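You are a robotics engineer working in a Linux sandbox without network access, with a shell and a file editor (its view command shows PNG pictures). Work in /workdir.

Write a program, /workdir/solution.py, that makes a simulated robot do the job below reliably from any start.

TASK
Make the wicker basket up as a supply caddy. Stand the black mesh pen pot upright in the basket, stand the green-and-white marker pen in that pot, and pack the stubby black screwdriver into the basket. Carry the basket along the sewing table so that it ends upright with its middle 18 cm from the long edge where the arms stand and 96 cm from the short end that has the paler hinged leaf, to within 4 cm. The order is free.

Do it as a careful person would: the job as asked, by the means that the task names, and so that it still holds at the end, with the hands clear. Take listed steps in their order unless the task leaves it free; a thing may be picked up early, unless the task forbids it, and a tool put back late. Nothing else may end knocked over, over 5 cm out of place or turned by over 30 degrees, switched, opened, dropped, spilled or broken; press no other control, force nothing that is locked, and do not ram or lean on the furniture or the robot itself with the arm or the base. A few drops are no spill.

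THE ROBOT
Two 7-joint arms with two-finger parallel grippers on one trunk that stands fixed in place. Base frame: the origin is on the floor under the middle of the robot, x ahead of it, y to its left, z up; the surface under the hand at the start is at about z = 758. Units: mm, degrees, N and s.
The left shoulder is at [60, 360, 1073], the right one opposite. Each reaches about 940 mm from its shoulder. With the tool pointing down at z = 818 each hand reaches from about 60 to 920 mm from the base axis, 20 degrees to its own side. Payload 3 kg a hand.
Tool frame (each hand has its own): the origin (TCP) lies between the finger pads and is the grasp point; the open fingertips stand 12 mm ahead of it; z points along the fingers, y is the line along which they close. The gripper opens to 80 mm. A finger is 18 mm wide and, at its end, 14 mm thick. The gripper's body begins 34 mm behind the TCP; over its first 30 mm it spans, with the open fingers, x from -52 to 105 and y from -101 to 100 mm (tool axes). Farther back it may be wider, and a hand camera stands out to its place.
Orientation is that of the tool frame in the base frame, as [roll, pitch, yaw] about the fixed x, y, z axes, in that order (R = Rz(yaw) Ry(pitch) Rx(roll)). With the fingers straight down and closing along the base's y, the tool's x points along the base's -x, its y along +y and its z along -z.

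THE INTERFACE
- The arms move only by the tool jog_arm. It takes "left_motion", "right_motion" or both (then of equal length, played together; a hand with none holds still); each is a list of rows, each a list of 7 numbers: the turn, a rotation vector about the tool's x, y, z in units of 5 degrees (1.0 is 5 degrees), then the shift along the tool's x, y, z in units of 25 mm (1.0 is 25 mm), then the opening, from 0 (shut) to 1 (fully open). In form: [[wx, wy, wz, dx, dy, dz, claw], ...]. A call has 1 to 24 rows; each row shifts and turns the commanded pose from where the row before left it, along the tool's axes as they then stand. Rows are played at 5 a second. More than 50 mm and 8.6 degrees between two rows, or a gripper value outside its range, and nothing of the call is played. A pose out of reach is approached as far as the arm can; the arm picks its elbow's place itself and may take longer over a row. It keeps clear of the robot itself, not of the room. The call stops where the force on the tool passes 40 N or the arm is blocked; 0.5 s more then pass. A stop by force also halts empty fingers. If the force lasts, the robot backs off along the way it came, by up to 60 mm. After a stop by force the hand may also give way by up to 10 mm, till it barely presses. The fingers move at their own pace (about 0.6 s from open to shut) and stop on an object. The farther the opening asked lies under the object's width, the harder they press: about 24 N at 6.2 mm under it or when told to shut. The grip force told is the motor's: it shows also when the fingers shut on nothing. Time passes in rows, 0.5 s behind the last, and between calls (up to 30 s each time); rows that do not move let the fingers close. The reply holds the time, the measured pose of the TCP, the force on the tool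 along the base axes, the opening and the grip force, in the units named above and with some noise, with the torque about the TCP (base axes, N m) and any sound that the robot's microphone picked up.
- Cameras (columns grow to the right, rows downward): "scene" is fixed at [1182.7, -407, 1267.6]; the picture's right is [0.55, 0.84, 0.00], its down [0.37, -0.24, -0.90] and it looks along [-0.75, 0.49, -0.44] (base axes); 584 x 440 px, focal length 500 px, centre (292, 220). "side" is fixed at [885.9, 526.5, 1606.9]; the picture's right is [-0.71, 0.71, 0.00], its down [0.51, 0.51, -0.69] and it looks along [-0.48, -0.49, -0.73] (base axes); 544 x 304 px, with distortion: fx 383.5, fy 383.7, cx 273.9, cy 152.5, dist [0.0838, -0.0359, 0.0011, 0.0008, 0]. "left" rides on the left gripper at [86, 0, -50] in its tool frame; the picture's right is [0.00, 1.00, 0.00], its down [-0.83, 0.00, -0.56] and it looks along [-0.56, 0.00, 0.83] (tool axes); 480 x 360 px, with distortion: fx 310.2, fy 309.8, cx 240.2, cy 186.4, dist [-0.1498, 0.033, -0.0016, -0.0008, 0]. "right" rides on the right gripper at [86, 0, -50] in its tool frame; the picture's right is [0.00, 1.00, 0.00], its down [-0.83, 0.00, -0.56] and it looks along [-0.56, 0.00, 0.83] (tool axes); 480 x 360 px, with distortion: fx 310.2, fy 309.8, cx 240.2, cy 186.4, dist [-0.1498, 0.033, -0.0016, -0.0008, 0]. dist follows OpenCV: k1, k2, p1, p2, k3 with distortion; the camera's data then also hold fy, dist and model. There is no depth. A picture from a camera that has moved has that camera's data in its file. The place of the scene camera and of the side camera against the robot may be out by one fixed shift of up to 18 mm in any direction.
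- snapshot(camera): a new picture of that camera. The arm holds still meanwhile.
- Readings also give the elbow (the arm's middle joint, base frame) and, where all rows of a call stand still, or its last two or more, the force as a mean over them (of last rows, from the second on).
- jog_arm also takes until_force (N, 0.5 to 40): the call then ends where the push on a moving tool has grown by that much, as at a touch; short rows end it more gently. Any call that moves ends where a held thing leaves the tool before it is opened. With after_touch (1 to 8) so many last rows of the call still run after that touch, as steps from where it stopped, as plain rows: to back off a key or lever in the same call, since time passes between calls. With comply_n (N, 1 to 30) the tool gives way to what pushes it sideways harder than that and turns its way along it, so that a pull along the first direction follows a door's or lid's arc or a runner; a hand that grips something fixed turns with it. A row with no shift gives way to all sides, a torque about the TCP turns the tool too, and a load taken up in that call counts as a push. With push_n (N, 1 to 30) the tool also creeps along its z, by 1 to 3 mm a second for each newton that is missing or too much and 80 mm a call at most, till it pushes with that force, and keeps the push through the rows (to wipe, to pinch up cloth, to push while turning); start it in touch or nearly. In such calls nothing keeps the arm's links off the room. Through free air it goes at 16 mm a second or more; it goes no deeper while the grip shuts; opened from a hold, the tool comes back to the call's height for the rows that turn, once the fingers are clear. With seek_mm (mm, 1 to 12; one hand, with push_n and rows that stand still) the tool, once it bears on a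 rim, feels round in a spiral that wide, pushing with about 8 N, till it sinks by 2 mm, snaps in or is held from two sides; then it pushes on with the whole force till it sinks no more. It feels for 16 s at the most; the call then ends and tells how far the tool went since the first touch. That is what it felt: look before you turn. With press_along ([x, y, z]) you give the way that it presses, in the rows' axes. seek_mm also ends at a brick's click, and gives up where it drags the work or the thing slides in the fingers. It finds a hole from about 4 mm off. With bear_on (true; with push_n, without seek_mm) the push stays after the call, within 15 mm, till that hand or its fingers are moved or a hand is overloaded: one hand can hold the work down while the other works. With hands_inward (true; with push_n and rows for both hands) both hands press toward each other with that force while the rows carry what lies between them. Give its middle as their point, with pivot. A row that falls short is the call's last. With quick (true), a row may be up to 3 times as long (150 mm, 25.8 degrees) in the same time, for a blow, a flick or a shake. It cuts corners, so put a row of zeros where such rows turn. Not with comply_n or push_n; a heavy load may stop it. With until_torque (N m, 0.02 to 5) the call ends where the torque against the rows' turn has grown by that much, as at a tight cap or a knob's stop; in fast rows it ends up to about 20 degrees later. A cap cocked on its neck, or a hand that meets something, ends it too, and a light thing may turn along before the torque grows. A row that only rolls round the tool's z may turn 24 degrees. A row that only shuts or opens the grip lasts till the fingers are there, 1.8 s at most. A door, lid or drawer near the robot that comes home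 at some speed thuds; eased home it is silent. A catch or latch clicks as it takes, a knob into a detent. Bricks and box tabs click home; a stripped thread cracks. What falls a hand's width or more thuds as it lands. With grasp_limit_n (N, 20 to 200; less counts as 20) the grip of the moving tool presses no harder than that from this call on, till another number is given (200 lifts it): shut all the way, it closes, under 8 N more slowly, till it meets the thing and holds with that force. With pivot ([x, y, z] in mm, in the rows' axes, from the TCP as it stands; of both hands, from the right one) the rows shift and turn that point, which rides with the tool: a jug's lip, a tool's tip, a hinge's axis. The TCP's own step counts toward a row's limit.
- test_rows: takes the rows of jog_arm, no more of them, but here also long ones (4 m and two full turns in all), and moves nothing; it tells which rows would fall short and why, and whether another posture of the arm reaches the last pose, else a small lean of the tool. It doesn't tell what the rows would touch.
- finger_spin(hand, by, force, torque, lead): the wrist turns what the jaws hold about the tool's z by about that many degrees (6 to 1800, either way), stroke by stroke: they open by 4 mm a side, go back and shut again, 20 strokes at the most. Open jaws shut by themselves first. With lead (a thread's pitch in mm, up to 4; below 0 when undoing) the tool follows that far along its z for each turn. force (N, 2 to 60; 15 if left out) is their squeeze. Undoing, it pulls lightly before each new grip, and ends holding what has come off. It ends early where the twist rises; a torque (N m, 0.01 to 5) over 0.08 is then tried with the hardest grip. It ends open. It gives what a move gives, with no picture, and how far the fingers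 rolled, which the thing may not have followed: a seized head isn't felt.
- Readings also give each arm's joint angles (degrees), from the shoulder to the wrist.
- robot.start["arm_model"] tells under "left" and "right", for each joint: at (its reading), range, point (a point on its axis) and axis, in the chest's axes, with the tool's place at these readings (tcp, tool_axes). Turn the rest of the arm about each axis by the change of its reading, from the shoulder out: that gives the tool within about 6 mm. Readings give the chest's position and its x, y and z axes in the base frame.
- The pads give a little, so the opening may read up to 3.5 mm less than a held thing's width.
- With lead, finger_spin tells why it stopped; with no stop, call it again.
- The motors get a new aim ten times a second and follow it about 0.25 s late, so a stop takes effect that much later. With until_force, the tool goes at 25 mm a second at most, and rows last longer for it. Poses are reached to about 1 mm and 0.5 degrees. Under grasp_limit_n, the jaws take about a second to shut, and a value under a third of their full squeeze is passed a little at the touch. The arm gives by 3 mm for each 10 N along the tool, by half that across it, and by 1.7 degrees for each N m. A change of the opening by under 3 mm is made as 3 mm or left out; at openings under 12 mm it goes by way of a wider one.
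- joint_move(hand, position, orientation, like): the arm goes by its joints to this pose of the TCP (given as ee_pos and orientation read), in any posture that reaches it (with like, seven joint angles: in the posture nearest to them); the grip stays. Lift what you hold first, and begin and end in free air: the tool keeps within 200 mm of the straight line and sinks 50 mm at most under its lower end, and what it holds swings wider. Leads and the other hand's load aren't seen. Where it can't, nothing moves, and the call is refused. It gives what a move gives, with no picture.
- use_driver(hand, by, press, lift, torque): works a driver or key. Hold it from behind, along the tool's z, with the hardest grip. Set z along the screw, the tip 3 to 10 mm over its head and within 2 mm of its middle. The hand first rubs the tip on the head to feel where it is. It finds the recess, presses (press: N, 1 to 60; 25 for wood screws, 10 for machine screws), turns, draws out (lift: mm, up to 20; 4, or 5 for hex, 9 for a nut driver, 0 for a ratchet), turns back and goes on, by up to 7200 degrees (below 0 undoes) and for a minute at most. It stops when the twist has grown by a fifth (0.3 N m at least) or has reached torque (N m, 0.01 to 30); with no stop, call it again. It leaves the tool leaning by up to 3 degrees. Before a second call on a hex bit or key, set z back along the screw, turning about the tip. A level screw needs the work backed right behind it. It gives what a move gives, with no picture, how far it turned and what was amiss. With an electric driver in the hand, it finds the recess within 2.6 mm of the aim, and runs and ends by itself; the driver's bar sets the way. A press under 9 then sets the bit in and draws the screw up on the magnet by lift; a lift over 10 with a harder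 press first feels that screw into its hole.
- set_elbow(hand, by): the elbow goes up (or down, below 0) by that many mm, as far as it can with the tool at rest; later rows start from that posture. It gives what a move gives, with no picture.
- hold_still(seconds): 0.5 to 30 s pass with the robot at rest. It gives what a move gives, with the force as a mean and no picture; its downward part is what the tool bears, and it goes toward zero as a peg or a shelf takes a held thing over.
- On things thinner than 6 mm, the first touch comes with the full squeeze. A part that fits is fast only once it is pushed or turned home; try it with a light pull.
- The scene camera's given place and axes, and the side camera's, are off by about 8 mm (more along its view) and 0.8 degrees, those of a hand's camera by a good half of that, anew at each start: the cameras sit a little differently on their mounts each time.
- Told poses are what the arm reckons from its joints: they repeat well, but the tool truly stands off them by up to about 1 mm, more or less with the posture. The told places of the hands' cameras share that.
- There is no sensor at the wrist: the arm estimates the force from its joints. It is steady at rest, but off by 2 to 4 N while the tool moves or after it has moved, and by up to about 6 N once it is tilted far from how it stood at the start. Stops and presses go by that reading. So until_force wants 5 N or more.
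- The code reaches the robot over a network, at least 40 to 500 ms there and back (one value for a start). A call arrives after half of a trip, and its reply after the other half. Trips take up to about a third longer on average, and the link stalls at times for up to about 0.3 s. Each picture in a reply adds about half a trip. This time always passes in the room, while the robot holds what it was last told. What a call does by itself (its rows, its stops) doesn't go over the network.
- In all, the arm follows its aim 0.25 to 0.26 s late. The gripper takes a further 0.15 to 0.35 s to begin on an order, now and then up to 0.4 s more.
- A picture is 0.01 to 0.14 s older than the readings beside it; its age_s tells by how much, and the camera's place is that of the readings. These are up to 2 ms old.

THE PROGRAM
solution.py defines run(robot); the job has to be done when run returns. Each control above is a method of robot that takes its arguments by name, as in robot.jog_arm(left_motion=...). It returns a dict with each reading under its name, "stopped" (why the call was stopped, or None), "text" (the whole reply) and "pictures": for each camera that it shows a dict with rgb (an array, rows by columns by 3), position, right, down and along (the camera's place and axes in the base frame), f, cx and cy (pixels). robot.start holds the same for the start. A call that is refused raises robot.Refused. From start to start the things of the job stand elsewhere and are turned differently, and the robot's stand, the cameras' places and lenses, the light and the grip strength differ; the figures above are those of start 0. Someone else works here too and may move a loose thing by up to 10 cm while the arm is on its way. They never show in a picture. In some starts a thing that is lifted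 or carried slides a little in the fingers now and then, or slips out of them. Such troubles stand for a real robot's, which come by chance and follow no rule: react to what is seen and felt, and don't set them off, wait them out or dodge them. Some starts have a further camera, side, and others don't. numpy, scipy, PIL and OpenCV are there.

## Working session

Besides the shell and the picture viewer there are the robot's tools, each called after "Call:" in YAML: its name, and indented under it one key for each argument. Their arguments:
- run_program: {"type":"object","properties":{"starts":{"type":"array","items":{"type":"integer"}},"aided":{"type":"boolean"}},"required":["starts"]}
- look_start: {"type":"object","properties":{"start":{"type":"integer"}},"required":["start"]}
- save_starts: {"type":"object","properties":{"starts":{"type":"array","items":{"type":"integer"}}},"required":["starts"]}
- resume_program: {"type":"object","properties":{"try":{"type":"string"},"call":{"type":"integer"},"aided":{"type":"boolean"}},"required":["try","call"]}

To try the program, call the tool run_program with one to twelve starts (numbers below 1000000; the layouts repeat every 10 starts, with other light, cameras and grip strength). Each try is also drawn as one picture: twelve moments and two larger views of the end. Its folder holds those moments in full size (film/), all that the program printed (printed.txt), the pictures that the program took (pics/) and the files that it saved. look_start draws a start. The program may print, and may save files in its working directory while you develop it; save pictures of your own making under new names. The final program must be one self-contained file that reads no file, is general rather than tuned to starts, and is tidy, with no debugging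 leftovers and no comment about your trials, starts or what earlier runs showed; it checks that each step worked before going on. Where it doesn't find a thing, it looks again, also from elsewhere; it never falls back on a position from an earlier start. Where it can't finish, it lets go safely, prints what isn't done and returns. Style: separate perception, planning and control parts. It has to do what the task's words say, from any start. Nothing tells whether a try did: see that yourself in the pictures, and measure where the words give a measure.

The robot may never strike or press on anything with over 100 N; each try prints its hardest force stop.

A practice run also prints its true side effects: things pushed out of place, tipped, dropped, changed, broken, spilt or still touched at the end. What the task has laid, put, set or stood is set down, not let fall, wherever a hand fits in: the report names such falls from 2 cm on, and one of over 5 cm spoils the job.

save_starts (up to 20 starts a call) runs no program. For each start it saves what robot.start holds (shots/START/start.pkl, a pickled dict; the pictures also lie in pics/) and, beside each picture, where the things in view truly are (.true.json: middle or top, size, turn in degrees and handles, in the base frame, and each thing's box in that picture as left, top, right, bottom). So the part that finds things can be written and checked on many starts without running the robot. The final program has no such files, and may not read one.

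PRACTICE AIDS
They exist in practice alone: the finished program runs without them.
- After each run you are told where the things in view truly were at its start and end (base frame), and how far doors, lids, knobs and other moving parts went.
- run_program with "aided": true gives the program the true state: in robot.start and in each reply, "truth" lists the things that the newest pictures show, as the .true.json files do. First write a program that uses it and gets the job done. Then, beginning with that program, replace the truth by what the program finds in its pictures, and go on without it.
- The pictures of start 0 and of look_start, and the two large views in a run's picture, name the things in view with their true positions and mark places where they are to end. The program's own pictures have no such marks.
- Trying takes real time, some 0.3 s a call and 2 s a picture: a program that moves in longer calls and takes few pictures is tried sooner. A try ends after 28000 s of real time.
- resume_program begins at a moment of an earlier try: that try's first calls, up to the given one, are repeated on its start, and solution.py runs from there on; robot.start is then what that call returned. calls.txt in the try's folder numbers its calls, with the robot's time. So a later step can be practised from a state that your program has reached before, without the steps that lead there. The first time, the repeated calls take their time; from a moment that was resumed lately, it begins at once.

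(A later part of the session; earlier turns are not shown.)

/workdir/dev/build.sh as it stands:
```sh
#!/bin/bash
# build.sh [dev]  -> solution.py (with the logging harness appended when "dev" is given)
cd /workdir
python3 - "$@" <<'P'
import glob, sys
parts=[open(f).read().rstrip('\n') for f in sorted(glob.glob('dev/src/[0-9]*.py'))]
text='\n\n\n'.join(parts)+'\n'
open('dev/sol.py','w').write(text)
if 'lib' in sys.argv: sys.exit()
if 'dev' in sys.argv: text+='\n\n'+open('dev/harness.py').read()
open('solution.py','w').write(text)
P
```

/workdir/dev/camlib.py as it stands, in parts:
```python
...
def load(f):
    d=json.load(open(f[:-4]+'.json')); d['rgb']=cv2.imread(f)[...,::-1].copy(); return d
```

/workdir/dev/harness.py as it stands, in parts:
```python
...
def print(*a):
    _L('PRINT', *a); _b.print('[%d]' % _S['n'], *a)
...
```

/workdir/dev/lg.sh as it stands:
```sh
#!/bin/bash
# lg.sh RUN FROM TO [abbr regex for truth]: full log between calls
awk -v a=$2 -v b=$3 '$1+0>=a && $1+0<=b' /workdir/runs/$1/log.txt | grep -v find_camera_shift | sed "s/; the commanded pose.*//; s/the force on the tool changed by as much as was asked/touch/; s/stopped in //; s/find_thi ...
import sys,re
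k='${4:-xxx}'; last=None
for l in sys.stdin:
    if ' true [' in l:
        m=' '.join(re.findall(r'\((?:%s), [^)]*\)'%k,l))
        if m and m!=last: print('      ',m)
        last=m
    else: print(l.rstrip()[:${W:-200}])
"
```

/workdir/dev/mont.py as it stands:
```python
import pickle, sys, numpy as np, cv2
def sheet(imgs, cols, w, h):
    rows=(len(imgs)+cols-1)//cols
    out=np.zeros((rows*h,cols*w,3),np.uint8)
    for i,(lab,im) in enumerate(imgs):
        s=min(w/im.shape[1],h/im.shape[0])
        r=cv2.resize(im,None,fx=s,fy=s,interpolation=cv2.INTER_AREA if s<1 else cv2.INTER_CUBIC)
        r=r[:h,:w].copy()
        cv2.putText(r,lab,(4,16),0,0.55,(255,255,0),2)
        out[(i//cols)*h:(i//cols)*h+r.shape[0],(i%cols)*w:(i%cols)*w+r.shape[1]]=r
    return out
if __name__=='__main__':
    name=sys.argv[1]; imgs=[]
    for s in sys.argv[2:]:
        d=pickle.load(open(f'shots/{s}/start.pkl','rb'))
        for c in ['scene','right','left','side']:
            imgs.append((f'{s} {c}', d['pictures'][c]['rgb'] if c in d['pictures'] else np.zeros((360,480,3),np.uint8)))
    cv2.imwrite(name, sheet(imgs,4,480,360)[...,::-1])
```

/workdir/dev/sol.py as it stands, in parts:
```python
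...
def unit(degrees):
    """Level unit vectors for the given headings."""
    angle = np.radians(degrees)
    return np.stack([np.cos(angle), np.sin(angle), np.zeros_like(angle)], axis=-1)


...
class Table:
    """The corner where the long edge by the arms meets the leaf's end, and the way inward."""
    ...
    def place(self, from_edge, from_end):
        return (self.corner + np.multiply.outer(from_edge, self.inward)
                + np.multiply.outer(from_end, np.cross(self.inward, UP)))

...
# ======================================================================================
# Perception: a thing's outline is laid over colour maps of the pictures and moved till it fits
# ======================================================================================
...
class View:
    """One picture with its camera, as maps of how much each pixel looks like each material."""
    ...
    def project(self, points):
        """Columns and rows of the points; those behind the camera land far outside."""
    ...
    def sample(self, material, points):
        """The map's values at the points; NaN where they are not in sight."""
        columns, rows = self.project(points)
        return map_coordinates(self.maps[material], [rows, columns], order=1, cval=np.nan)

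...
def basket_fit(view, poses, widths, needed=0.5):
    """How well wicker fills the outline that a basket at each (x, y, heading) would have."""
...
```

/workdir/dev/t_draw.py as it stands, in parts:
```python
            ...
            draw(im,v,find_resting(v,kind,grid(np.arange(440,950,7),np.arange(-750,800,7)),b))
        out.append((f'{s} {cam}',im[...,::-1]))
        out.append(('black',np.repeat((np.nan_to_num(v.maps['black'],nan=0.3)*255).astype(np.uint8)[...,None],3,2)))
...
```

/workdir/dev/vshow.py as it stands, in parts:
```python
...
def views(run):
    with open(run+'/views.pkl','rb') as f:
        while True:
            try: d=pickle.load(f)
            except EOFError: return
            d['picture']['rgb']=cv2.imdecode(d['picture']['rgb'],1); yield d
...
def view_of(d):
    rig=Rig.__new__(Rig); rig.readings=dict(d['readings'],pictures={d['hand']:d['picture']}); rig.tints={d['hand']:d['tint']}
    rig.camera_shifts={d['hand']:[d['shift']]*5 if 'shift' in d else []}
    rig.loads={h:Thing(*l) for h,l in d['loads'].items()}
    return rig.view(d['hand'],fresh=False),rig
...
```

```bash
cd /workdir; W=170 dev/lg.sh 018_start36 73 80 'scr|bas' | head -30;  cut -c1-150 runs/018_start39/printed.txt;  W=170 dev/lg.sh 018_start39 120 200 'pen' | grep -v 'jog right' | head -130
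```

```text
 73 160.7 jog right 11 uf [747.3, -28.3, 773.9] [179.9, 0.1, -50.1] F [-0.7, -1.7, -1.3] o 64.0 q7 -98.7
       (bas, [550. 102. 808.], -90.0, 0) (scr, [748. -26. 775.], -45.0, 78)
 74 162.5 jog right 1 [747.1, -28.4, 773.9] [179.9, 0.1, -50.1] F [-1.0, -1.2, -0.9] o 31.2 q7 -98.7
       (bas, [550. 102. 808.], -90.0, 0) (scr, [746. -28. 775.], -42.0, 77)
 75 164.3 jog right 6 uf [747.8, -26.8, 799.0] [179.9, 0.1, -50.1] F [-1.3, -0.3, -2.1] o 31.2 q7 -98.7
       (bas, [550. 102. 808.], -90.0, 0) (scr, [747. -26. 801.], -42.0, 77)
 76 166.2 jog right 5 [747.1, -27.0, 899.3] [-179.7, -0.4, -50.2] F [-0.2, -0.2, -1.2] o 5.1 q7 -98.6 STOP row 5 (right hand): the held thing left the tool
       (bas, [550. 102. 808.], -90.0, 0) (scr, [770. 64. 776.], -74.0, 70)
 76 166.2 PRINT Setback: the screwdriver has left the right hand.
 77 167.6 jog right 1 [747.1, -27.0, 899.4] [-179.7, -0.4, -50.2] F [-1.6, -0.4, -1.6] o 44.5 q7 -98.6
       (bas, [550. 102. 808.], -90.0, 0) (scr, [790. 71. 774.], -77.0, 0)
 77 167.6 >> review
 77 167.6 >> locate screwdriver
 77 167.6 >> look_at [745.7 -23.5 758. ]
 79 170.1 jog right 6 [713.6, 8.7, 975.2] [-180.0, -26.2, -44.9] F [-0.8, 0.1, -0.2] o 80.0 q7 -85.2
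 80 170.1 v21 screwdriver score 0.90 at [792.2 72.5 774. ] hd -80 el 0 ERR [2.2 1.5 0. ] -3 (tilt 0) 0.2s
 80 170.1 >> make_room screwdriver
 80 170.1 PRINT Setback: no hand fits at the screwdriver.
 80 170.1 >> review
 80 170.1 >> make_room screwdriver
 80 170.1 PRINT Setback: no hand fits at the screwdriver.
 80 170.1 >> review
 80 170.1 >> make_room screwdriver
 80 170.1 PRINT Setback: no hand fits at the screwdriver.
 80 170.1 >> review
 80 170.1 >> make_room screwdriver
 80 170.1 PRINT Setback: no hand fits at the screwdriver.
 80 170.1 >> review
 80 170.1 >> pick_up pen pot
 80 170.1 >> watch right
[45] CHAOS drop pen pot left row 13 of 18
[47] Setback: the pen pot has left the left hand.
[116] CHAOS drop marker right row 25 of 30
[118] Setback: the marker has left the right hand.
[136] Setback: the pen pot has left the left hand.
[156] Setback: the pen pot has left the left hand.
[172] Setback: the pen pot has left the left hand.
[193] Setback: the pen pot has left the left hand.
[201] Setback: no hand fits at the pen pot.
[228] Not done: stand the pen pot in the basket.
[228] Not done: stand the marker in the pot.
       (pen, [653. 61. 815.], 92.0, 0)
122 270.6 v25 basket score 0.87 at [623. 14.7 758. ] hd 101 el 0 ERR [ 0. -1.3] 0 (tilt 0) 0.2s
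122 270.6 v25 pen pot score 0.82 at [653.3 60.7 815. ] hd 0 el 90 ERR [ 0.3 -0.3 0. ] 0 (tilt 0) 0.1s
122 270.6 v25 marker score 1.00 at [632.6 -52.2 775. ] hd 11 el 0 ERR [ 0.6 -0.2 0. ] 1 (tilt 0) 0.2s
122 270.6 >> make_room marker
122 270.6 >> pick_up pen pot
122 270.6 >> watch right
126 281.2 jog left 14 [652.6, 99.0, 955.8] [-179.9, -0.1, -180.0] F [1.0, -1.3, 0.9] o 80.0 q7 26.0
127 282.6 jog left 1 [653.0, 98.9, 956.2] [-179.9, 0.0, -180.0] F [0.8, -0.7, 1.3] o 40.0 q7 26.0
128 282.6 v26 pen pot score 0.84 at [653.3 60.2 815. ] hd 0 el 90 ERR [ 0.3 -0.8 0. ] 0 (tilt 0) 0.1s
129 286.8 jog left 13 uf [653.7, 98.4, 895.7] [-179.9, 0.0, -180.0] F [0.4, 1.4, 1.3] o 40.0 q7 26.5
130 286.8 v27 pen pot score 0.82 at [654.3 60.2 815. ] hd 0 el 90 ERR [ 1.3 -0.8 0. ] 0 (tilt 0) 0.1s
131 290.6 jog left 11 uf [654.1, 99.1, 846.4] [-179.9, 0.0, -180.0] F [0.4, 0.8, 2.2] o 40.0 q7 26.9
132 292.1 jog left 1 [653.8, 98.8, 846.5] [-180.0, -0.2, -180.0] F [0.2, 1.2, 2.6] o 4.9 q7 26.9
       (pen, [655. 62. 815.], 94.0, 0)
133 294.0 jog left 5 uf [654.4, 98.4, 870.2] [179.8, -0.2, 180.0] F [0.2, 0.3, -1.8] o 4.9 q7 27.0
       (pen, [655. 62. 838.], 94.0, 1)
134 295.7 jog left 4 [653.8, 98.4, 956.3] [179.9, 0.4, 180.0] F [1.5, 0.8, -1.2] o 4.9 q7 26.3
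       (pen, [655. 62. 925.], 94.0, 1)
134 295.7 >> put_down left
136 300.8 jog left 19 [658.6, 389.5, 946.7] [180.0, -0.3, 179.8] F [0.0, 0.2, 1.8] o 0.0 q7 -3.4 STOP row 17 (left hand): the held thing left the tool
       (pen, [762. 445. 800.], 129.0, 88)
136 300.8 SOUND heard thud
136 300.8 PRINT Setback: the pen pot has left the left hand.
137 302.2 jog left 1 [658.7, 389.5, 946.5] [180.0, -0.3, 179.8] F [0.3, 0.1, 1.9] o 43.8 q7 -3.4
       (pen, [761. 444. 798.], 131.0, 90)
137 302.2 >> review
137 302.2 >> locate pen pot
137 302.2 >> look_at [658.8 350.9 758. ]
139 305.5 jog left 8 [696.5, 372.6, 1005.6] [-180.0, -26.2, -150.0] F [-0.3, 0.8, -1.7] o 79.8 q7 22.8
140 305.5 v28 pen pot score 0.69 at [760.4 443.4 798. ] hd 40 el 0 ERR [-0.6 -0.6 0. ] 0 (tilt 90) 0.7s
140 305.5 >> look_at [760.4 443.4 798. ]
142 309.5 jog left 7 [737.3, 423.3, 968.8] [-179.8, 0.1, -140.1] F [0.0, 1.4, 1.0] o 79.8 q7 31.6
143 309.5 v29 pen pot score 0.67 at [759.9 443.4 798. ] hd 40 el 0 ERR [-1.1 -0.6 0. ] 0 (tilt 90) 0.7s
143 309.5 >> pick_up pen pot
143 309.5 >> watch right
145 317.1 jog left 24 [771.7, 453.7, 927.4] [-179.7, -0.3, 60.9] F [0.5, 0.8, 1.8] o 79.8 q7 -119.5
146 318.7 jog left 4 [775.8, 457.7, 921.4] [-179.9, -0.2, 40.2] F [0.1, 0.9, 0.3] o 79.8 q7 -139.2
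147 319.7 jog left 1 [775.8, 457.8, 921.5] [-179.9, -0.2, 40.3] F [-0.1, 0.9, 0.4] o 79.8 q7 -139.1
148 319.7 v30 pen pot score 0.75 at [762.1 441.3 798. ] hd 41 el 0 ERR [ 1.1 -2.7 0. ] 0 (tilt 90) 1.2s
149 325.0 jog left 13 uf [779.6, 456.1, 862.5] [-179.8, 0.2, 40.3] F [1.1, 0.4, 1.4] o 79.8 q7 -138.4
150 325.0 v31 pen pot score 0.74 at [761.4 441.9 798. ] hd 40 el 0 ERR [ 0.4 -2.1 0. ] 0 (tilt 90) 1.5s
151 330.1 jog left 11 uf [777.9, 455.8, 811.8] [-179.9, -0.3, 40.3] F [-1.5, -0.3, 0.9] o 79.8 q7 -137.5
       (pen, [761. 444. 798.], 128.0, 90)
152 332.0 jog left 1 [778.0, 455.6, 811.9] [180.0, -0.3, 40.3] F [-1.5, -0.3, 0.9] o 78.0 q7 -137.5
153 334.1 jog left 6 uf [778.9, 456.5, 837.1] [179.6, 0.2, 39.8] F [-0.5, 1.0, -1.0] o 78.0 q7 -138.7
       (pen, [761. 445. 823.], 128.0, 90)
154 335.8 jog left 4 [777.8, 456.0, 921.4] [-179.8, 0.1, 39.8] F [1.0, 1.7, -1.5] o 78.0 q7 -139.4
       (pen, [760. 444. 907.], 128.0, 90)
154 335.8 >> put_down left
156 340.6 jog left 19 [675.2, 493.9, 894.8] [179.3, -70.1, 110.6] F [1.6, 1.1, 0.0] o 0.0 q7 -44.3 STOP row 16 (left hand): the held thing left the tool
       (pen, [684. 437. 807.], 166.0, 0)
156 340.6 PRINT Setback: the pen pot has left the left hand.
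157 342.1 jog left 1 [675.4, 493.7, 894.6] [179.2, -70.2, 110.6] F [1.8, 0.2, 0.1] o 43.5 q7 -44.3
157 342.1 >> review
157 342.1 >> locate pen pot
157 342.1 >> look_at [678.8 483.2 758. ]
159 345.8 jog left 9 [690.7, 440.9, 1005.8] [179.9, -26.1, 105.2] F [1.8, -0.4, -0.7] o 79.5 q7 -64.2
160 345.8 v32 pen pot score 0.88 at [686.3 436.2 807. ] hd 0 el 90 ERR [ 2.3 -0.8 0. ] 0 (tilt 0) 0.2s
160 345.8 v32 pen pot score 0.88 at [686.3 436.2 807. ] hd 0 el 90 ERR [ 2.3 -0.8 0. ] 0 (tilt 0) 0.1s
160 345.8 >> pick_up pen pot
160 345.8 >> watch right
162 350.9 jog left 14 [685.8, 474.9, 947.2] [-179.7, -0.1, -180.0] F [0.6, -2.2, 1.6] o 79.5 q7 -13.5
163 352.5 jog left 1 [685.6, 474.9, 947.3] [-179.7, -0.1, -180.0] F [0.6, -2.2, 1.6] o 39.7 q7 -13.5
164 352.5 v33 pen pot score 0.90 at [684.3 436.7 807. ] hd 0 el 90 ERR [ 0.3 -0.3 0. ] 0 (tilt 0) 0.2s
165 356.8 jog left 13 uf [684.7, 474.3, 888.7] [179.8, 0.1, 180.0] F [0.1, -0.6, 1.6] o 39.7 q7 -13.8
166 356.8 v34 pen pot score 0.80 at [682.8 437.2 807. ] hd 0 el 90 ERR [-1.2 0.2 0. ] 0 (tilt 0) 0.2s
167 360.5 jog left 11 uf [682.7, 475.9, 837.5] [-179.9, -0.2, -180.0] F [2.1, 2.0, 2.3] o 39.7 q7 -14.6
168 362.0 jog left 1 [682.5, 475.8, 837.6] [-179.8, -0.3, 179.9] F [1.9, 2.1, 2.3] o 2.9 q7 -14.8
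       (pen, [683. 440. 807.], 165.0, 0)
169 364.1 jog left 6 uf [682.4, 475.0, 862.7] [179.7, 0.2, 179.9] F [1.5, 1.8, -2.5] o 2.9 q7 -14.0
       (pen, [683. 439. 832.], 165.0, 1)
170 365.8 jog left 4 [682.1, 475.8, 948.0] [-179.7, 0.1, -180.0] F [0.6, 0.5, -0.6] o 2.9 q7 -13.5
       (pen, [683. 439. 917.], 165.0, 0)
170 365.8 >> put_in left
170 365.8 >> watch right
172 369.3 jog left 18 [641.8, 249.7, 961.1] [179.7, 0.0, -179.9] F [0.3, 1.4, 0.3] o 0.0 q7 10.8 STOP row 11 (left hand): the held thing left the tool
       (pen, [772. 236. 803.], 89.0, 83)
172 369.3 SOUND heard thud
172 369.3 PRINT Setback: the pen pot has left the left hand.
173 370.9 jog left 1 [641.8, 249.5, 961.1] [179.8, -0.1, -179.9] F [1.1, 2.2, -0.5] o 43.8 q7 10.7
       (pen, [794. 304. 798.], 80.0, 90)
173 370.9 >> review
173 370.9 >> locate basket
173 370.9 >> look_at [623. 14.7 758. ]
175 374.6 jog left 10 [651.8, 43.0, 1094.6] [179.8, -25.7, -135.0] F [-0.3, 1.3, -1.9] o 80.0 q7 63.5
       (pen, [794. 306. 798.], 80.0, 90)
176 374.6 v35 basket score 0.89 at [621.3 15. 758. ] hd 101 el 0 ERR [-1.7 -0. ] -0 (tilt 0) 0.1s
176 374.6 v35 pen pot score 0.28 at [755.9 334.2 798. ] hd 109 el 0 ERR [-38.1 28.2 0. ] 0 (tilt 90) 0.2s
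176 374.6 >> locate pen pot
176 374.6 >> look_at [642.7 211.8 758. ]
178 378.6 jog left 9 [672.9, 242.7, 1004.0] [-179.8, -25.9, -134.9] F [0.2, 0.5, -0.1] o 80.0 q7 43.0
179 378.6 v36 pen pot score 0.70 at [790.5 304.3 798. ] hd -9 el 0 ERR [-3.5 -1.7 0. ] 0 (tilt 90) 0.4s
179 378.6 >> look_at [790.5 304.3 798. ]
181 383.0 jog left 11 [759.9, 308.8, 968.6] [-179.6, -0.2, 170.6] F [-0.5, 0.4, 1.0] o 80.0 q7 -5.6
182 383.0 v37 pen pot score 0.70 at [792.8 307.3 798. ] hd -10 el 0 ERR [-1.2 1.3 0. ] 0 (tilt 90) 1.0s
182 383.0 >> pick_up pen pot
182 383.0 >> watch right
184 390.6 jog left 24 [808.0, 304.5, 926.7] [-179.5, -0.2, 10.6] F [0.8, 0.4, 1.4] o 80.0 q7 -155.3
185 392.2 jog left 4 [814.2, 303.6, 921.2] [-179.6, 0.1, -10.1] F [0.4, 1.0, 1.0] o 80.0 q7 -175.1
186 393.3 jog left 1 [814.2, 303.5, 921.3] [-179.6, 0.1, -10.0] F [0.5, 1.1, 1.0] o 80.0 q7 -175.0
187 393.3 v38 pen pot score 0.73 at [793.9 303.3 798. ] hd -9 el 0 ERR [-0.1 -2.7 0. ] 0 (tilt 90) 1.7s
188 399.0 jog left 13 uf [815.6, 299.9, 862.4] [180.0, -0.2, -9.5] F [-0.5, 2.0, 2.1] o 80.0 q7 -173.7
189 399.0 v39 pen pot score 0.70 at [793.4 303.3 798. ] hd -9 el 0 ERR [-0.6 -2.7 0. ] 0 (tilt 90) 1.3s
190 403.9 jog left 11 uf [815.0, 299.2, 812.1] [179.7, 0.2, -9.5] F [-0.3, -0.6, 3.5] o 80.0 q7 -173.6
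       (pen, [794. 303. 797.], 81.0, 91)
191 405.9 jog left 1 [815.0, 299.5, 812.1] [179.7, 0.2, -9.5] F [-0.1, -0.4, 3.4] o 77.1 q7 -173.6
       (pen, [794. 304. 797.], 82.0, 91)
192 407.8 jog left 5 uf [814.9, 299.9, 836.5] [180.0, -0.2, -9.5] F [-0.6, 0.2, -2.6] o 77.1 q7 -173.4
       (pen, [794. 304. 822.], 81.0, 90)
193 409.7 jog left 4 [814.9, 299.2, 922.5] [179.9, 0.0, -9.1] F [1.8, 1.0, 0.0] o 2.6 q7 -174.2 STOP row 4 (left hand): the held thing left the tool
       (pen, [856. 330. 798.], -96.0, 90)
193 409.7 PRINT Setback: the pen pot has left the left hand.
194 411.3 jog left 1 [814.6, 299.4, 922.6] [179.9, 0.1, -9.1] F [2.6, 0.7, 0.3] o 43.5 q7 -174.1
       (pen, [857. 341. 798.], -96.0, 90)
194 411.3 >> review
194 411.3 >> locate pen pot
194 411.3 >> look_at [744.9 310.6 758. ]
196 414.8 jog left 8 [702.2, 299.2, 1004.6] [179.9, -26.1, 15.0] F [0.3, -1.2, 0.4] o 79.5 q7 -134.2
197 414.8 v40 pen pot score 0.50 at [857.5 337.7 798. ] hd -7 el 0 ERR [ 0.5 -3.3 0. ] 0 (tilt 90) 0.6s
197 414.8 >> look_at [857.5 337.7 798. ]
199 422.2 jog left 24 [799.6, 343.1, 964.9] [-179.9, 6.7, 165.9] F [-0.4, 1.5, 0.7] o 79.5 q7 -12.3
200 423.4 jog left 2 [803.8, 344.9, 963.3] [179.9, 7.6, 172.4] F [0.4, 0.0, 2.4] o 79.5 q7 -5.9
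```

```bash
cd /workdir; ls shots | head -30; ls shots/1 shots/1/pics; python3 - <<'E'
import json,glob
for s in (0,1,6,9):
    seen={}
    for f in glob.glob(f'shots/{s}/pics/*.true.json'):
        d=json.load(open(f)); 
        for t in (d['things'] if isinstance(d,dict) else d): seen[t['name']]=t
    print(s)
    for n,t in seen.items(): print('  ',n,{k:v for k,v in t.items() if k not in('name','box','handles')})
E
```

```text
0
1
10
11
12
13
14
15
16
17
18
19
2
20
21
22
23
24
25
26
27
28
29
3
30
31
32
33
34
35
shots/1:
pics
start.pkl

shots/1/pics:
000_left.json
000_left.png
000_left.true.json
000_right.json
000_right.png
000_right.true.json
000_scene.json
000_scene.png
000_scene.true.json
000_side.json
000_side.png
000_side.true.json
0
   pen pot {'centre': [518.0, 365.0, 807.0], 'size': [80.0, 80.0, 98.0], 'yaw': 29.0, 'tilt': 0, 'foot_top_z': [758.0, 856.0]}
   basket {'top': [660.0, 100.0, 766.0], 'size': [262.0, 162.0], 'yaw': -90.0}
   marker pen {'centre': [718.0, -133.0, 767.0], 'size': [135.0, 20.0, 18.0], 'yaw': 12.0, 'tilt': 0, 'foot_top_z': [758.0, 776.0]}
   stubby screwdriver {'centre': [683.0, -239.0, 774.0], 'size': [95.0, 36.0, 33.0], 'yaw': -87.0, 'tilt': 0, 'foot_top_z': [758.0, 791.0]}
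   finished-work basket {'centre': [660.0, 100.0, 808.0], 'size': [320.0, 220.0, 100.0], 'yaw': -90.0, 'tilt': 0, 'foot_top_z': [758.0, 858.0]}
   table front {'top': [660.0, -60.0, 758.0], 'size': [1660.0, 340.0], 'yaw': -90.0}
1
   pen pot {'centre': [546.0, 476.0, 807.0], 'size': [80.0, 80.0, 98.0], 'yaw': 116.0, 'tilt': 0, 'foot_top_z': [758.0, 856.0]}
   basket {'top': [639.0, 8.0, 766.0], 'size': [262.0, 162.0], 'yaw': -81.0}
   marker pen {'centre': [589.0, -487.0, 767.0], 'size': [135.0, 20.0, 18.0], 'yaw': -105.0, 'tilt': 0, 'foot_top_z': [758.0, 776.0]}
   stubby screwdriver {'centre': [834.0, -305.0, 774.0], 'size': [95.0, 36.0, 33.0], 'yaw': -66.0, 'tilt': 0, 'foot_top_z': [758.0, 791.0]}
   finished-work basket {'centre': [639.0, 8.0, 808.0], 'size': [320.0, 220.0, 100.0], 'yaw': -81.0, 'tilt': 0, 'foot_top_z': [758.0, 858.0]}
   table front {'top': [660.0, -160.0, 758.0], 'size': [1660.0, 340.0], 'yaw': -90.0}
6
   pen pot {'centre': [540.0, 419.0, 807.0], 'size': [80.0, 80.0, 98.0], 'yaw': -180.0, 'tilt': 0, 'foot_top_z': [758.0, 856.0]}
   basket {'top': [610.0, 100.0, 766.0], 'size': [262.0, 162.0], 'yaw': -90.0}
   marker pen {'centre': [509.0, -167.0, 767.0], 'size': [135.0, 20.0, 18.0], 'yaw': 36.0, 'tilt': 0, 'foot_top_z': [758.0, 776.0]}
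   stubby screwdriver {'centre': [627.0, -431.0, 774.0], 'size': [95.0, 36.0, 33.0], 'yaw': 105.0, 'tilt': 0, 'foot_top_z': [758.0, 791.0]}
   finished-work basket {'centre': [610.0, 100.0, 808.0], 'size': [320.0, 220.0, 100.0], 'yaw': -90.0, 'tilt': 0, 'foot_top_z': [758.0, 858.0]}
   table front {'top': [610.0, -60.0, 758.0], 'size': [1660.0, 340.0], 'yaw': -90.0}
9
   pen pot {'centre': [542.0, 422.0, 807.0], 'size': [80.0, 80.0, 98.0], 'yaw': 113.0, 'tilt': 0, 'foot_top_z': [758.0, 856.0]}
   basket {'top': [623.0, 16.0, 766.0], 'size': [262.0, 162.0], 'yaw': 101.0}
   marker pen {'centre': [572.0, -299.0, 767.0], 'size': [135.0, 20.0, 18.0], 'yaw': -108.0, 'tilt': 0, 'foot_top_z': [758.0, 776.0]}
   stubby screwdriver {'centre': [663.0, -576.0, 774.0], 'size': [95.0, 36.0, 33.0], 'yaw': -152.0, 'tilt': 0, 'foot_top_z': [758.0, 791.0]}
   finished-work basket {'centre': [623.0, 16.0, 808.0], 'size': [320.0, 220.0, 100.0], 'yaw': 101.0, 'tilt': 0, 'foot_top_z': [758.0, 858.0]}
   table front {'top': [660.0, -160.0, 758.0], 'size': [1660.0, 340.0], 'yaw': -90.0}
   mobile phone {'centre': [835.0, -415.0, 762.0], 'size': [73.0, 152.0, 9.0], 'yaw': -86.0, 'tilt': 0, 'foot_top_z': [758.0, 767.0]}
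```

```bash
cd /workdir; python3 dev/vshow.py 018_start36:3,4,21 018_start31:4,7 018_start39:41
```

```text
(no output)
```

View /workdir/dev/m.png

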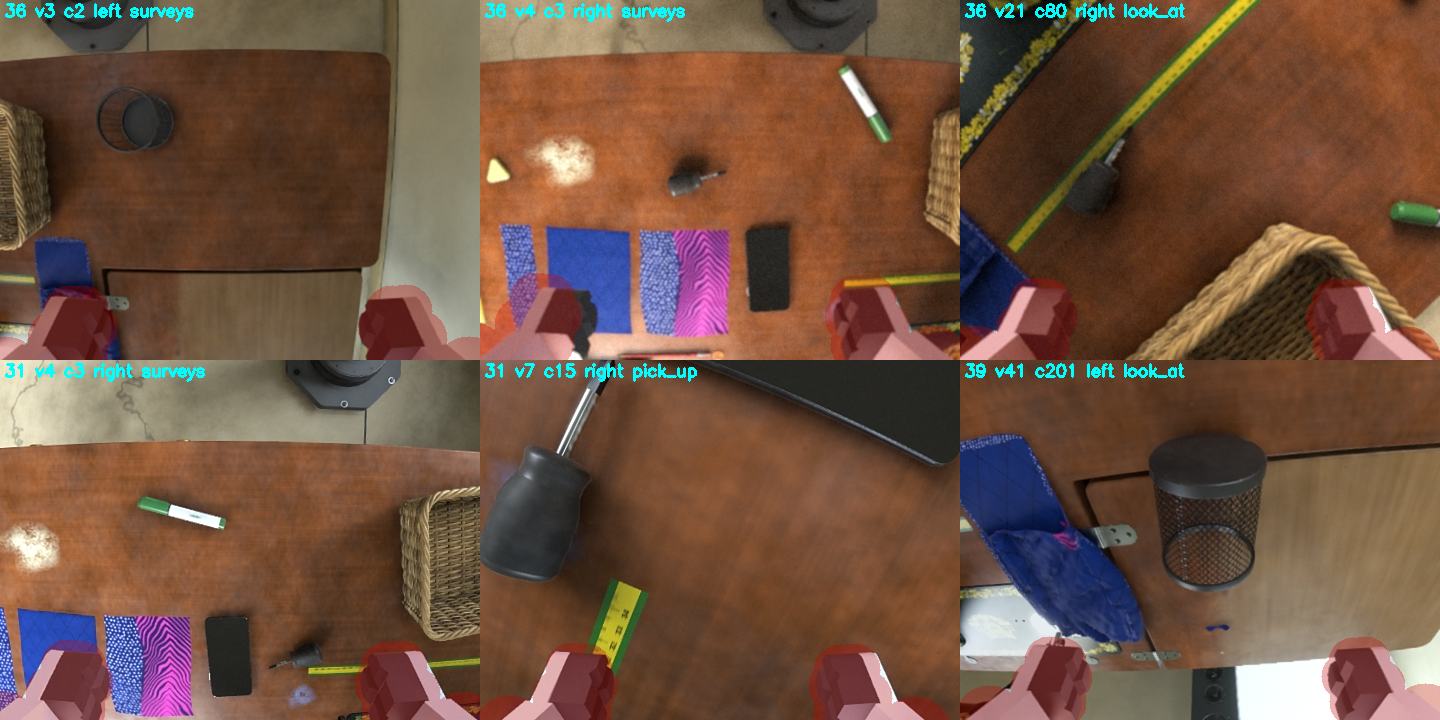

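```bash
cd /workdir; python3 - <<'E'
import sys,json,pickle; sys.path.insert(0,'dev')
from sol import *
from mont import sheet
out=[]
for s in (1,6,11,20):
    st=pickle.load(open(f'shots/{s}/start.pkl','rb'))
    tf=[t for f in ('scene','side','left','right') if __import__('os').path.exists(f'shots/{s}/pics/000_{f}.true.json') for t in (lambda d:d['things'] if isinstance(d,dict) else d)(json.load(open(f'shots/{s}/pics/000_{f}.true.json'))) if t['name']=='table front'][0]['top']
    T=Table(np.array([tf[0]-180,tf[1]+860,758.]),unit(0.))
    for cam in ('scene','side'):
        if cam not in st['pictures']: continue
        p=st['pictures'][cam]; v=View(p,(0.5,-0.3)); im=cv2.resize(p['rgb'],None,fx=1.6,fy=1.6,interpolation=cv2.INTER_CUBIC)
        for e in (300,400,500,600):
            c,r=v.project(T.place(np.full(18,e*1.),np.arange(0,1701,100.)))
            for k,(a,b) in enumerate(zip(c,r)):
                if abs(a)<2000:
                    cv2.circle(im,(int(a*1.6),int(b*1.6)),2,(0,255,255) if e!=500 else (255,255,0),-1)
                    if e==400: cv2.putText(im,str(k),(int(a*1.6)+2,int(b*1.6)),0,0.4,(255,255,255),1)
        out.append((f'{s} {cam}',im[...,::-1]))
cv2.imwrite('dev/m.png',sheet(out[:4],2,934,704))
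E
```

```text
(no output)
```

View /workdir/dev/m.png

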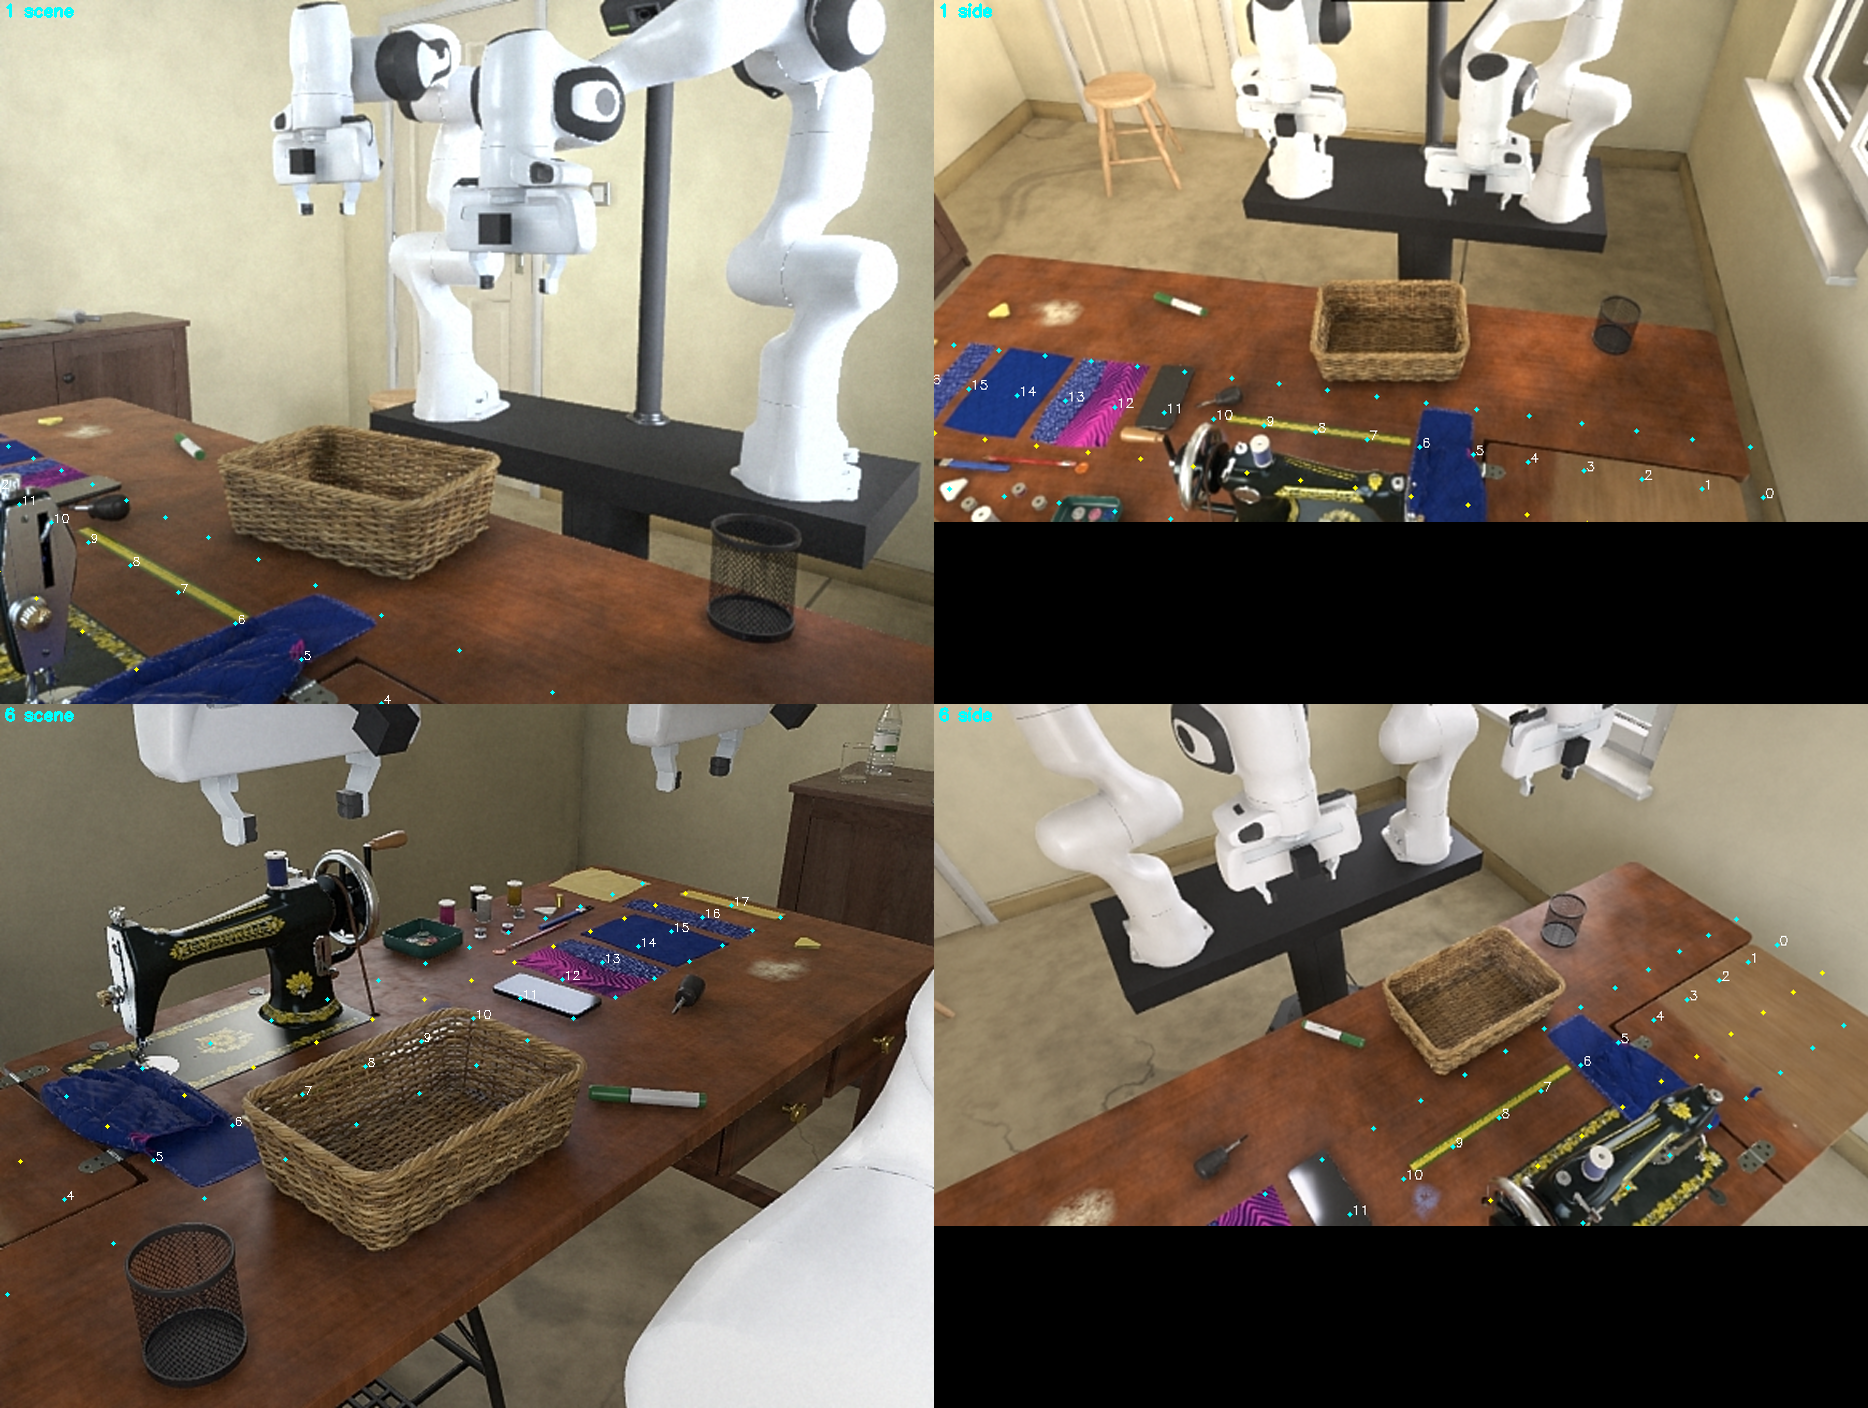

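```bash
cd /workdir/dev; cp -r src src_bak_b; ./build.sh lib; python3 - <<'E'
from t_views import *
for d in views('/workdir/runs/018_start32'):
    if d['id']==8:
        v,rig=view_of(d)
        p=np.array([[779,-12.8,145.]])
        print(basket_fit(v,p,(2.5,5,9)))
        orig=v.contrast
        def c(m,i,o,n):
            a,b=v.sample(m,i),v.sample(m,o); print(np.isfinite(a-b).sum(),a.size, np.c_[i[0],a[0],b[0]][np.isfinite(a-b)[0]][:30], v.position); return orig(m,i,o,n)
        v.contrast=c
        basket_fit(v,p,(2.5,5,9))
E
```

```text
[0.5]
48 144 [[609.2 223.  851.5   0.5   0. ]
 [602.  212.8 851.5   0.7   0.6]
 [788.3 124.8 851.5   1.    0.6]
 [775.9 133.4 851.5   1.    0.5]
 [763.6 142.1 851.5   0.7   0.4]
 [751.3 150.7 851.5   0.3   0. ]
 [738.9 159.3 851.5   0.2   0. ]
 [726.6 168.  851.5   0.1   0. ]
 [714.2 176.6 851.5   0.9   0. ]
 [701.9 185.3 851.5   1.    0.4]
 [689.5 193.9 851.5   1.    0.9]
 [677.2 202.6 851.5   1.    0.3]
 [664.8 211.2 851.5   0.8   0. ]
 [652.5 219.9 851.5   1.    0.2]
 [640.2 228.5 851.5   0.8   0.2]
 [623.5 232.2 851.5   0.6   0.2]
 [611.2 221.6 851.5   0.8   0. ]
 [604.  211.3 851.5   0.8   0.3]
 [786.9 122.7 851.5   0.7   0. ]
 [774.5 131.4 851.5   1.    0.9]
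 [762.2 140.  851.5   0.9   0. ]
 [749.8 148.7 851.5   0.8   0. ]
 [737.5 157.3 851.5   0.7   0. ]
 [725.1 165.9 851.5   0.5   0. ]
 [712.8 174.6 851.5   1.    0. ]
 [700.4 183.2 851.5   1.    0.1]
 [688.1 191.9 851.5   1.    0. ]
 [675.8 200.5 851.5   1.    0.1]
 [663.4 209.2 851.5   0.8   0. ]
 [651.1 217.8 851.5   0.9   0. ]] [ 310.9  559.8 1152.6]
```

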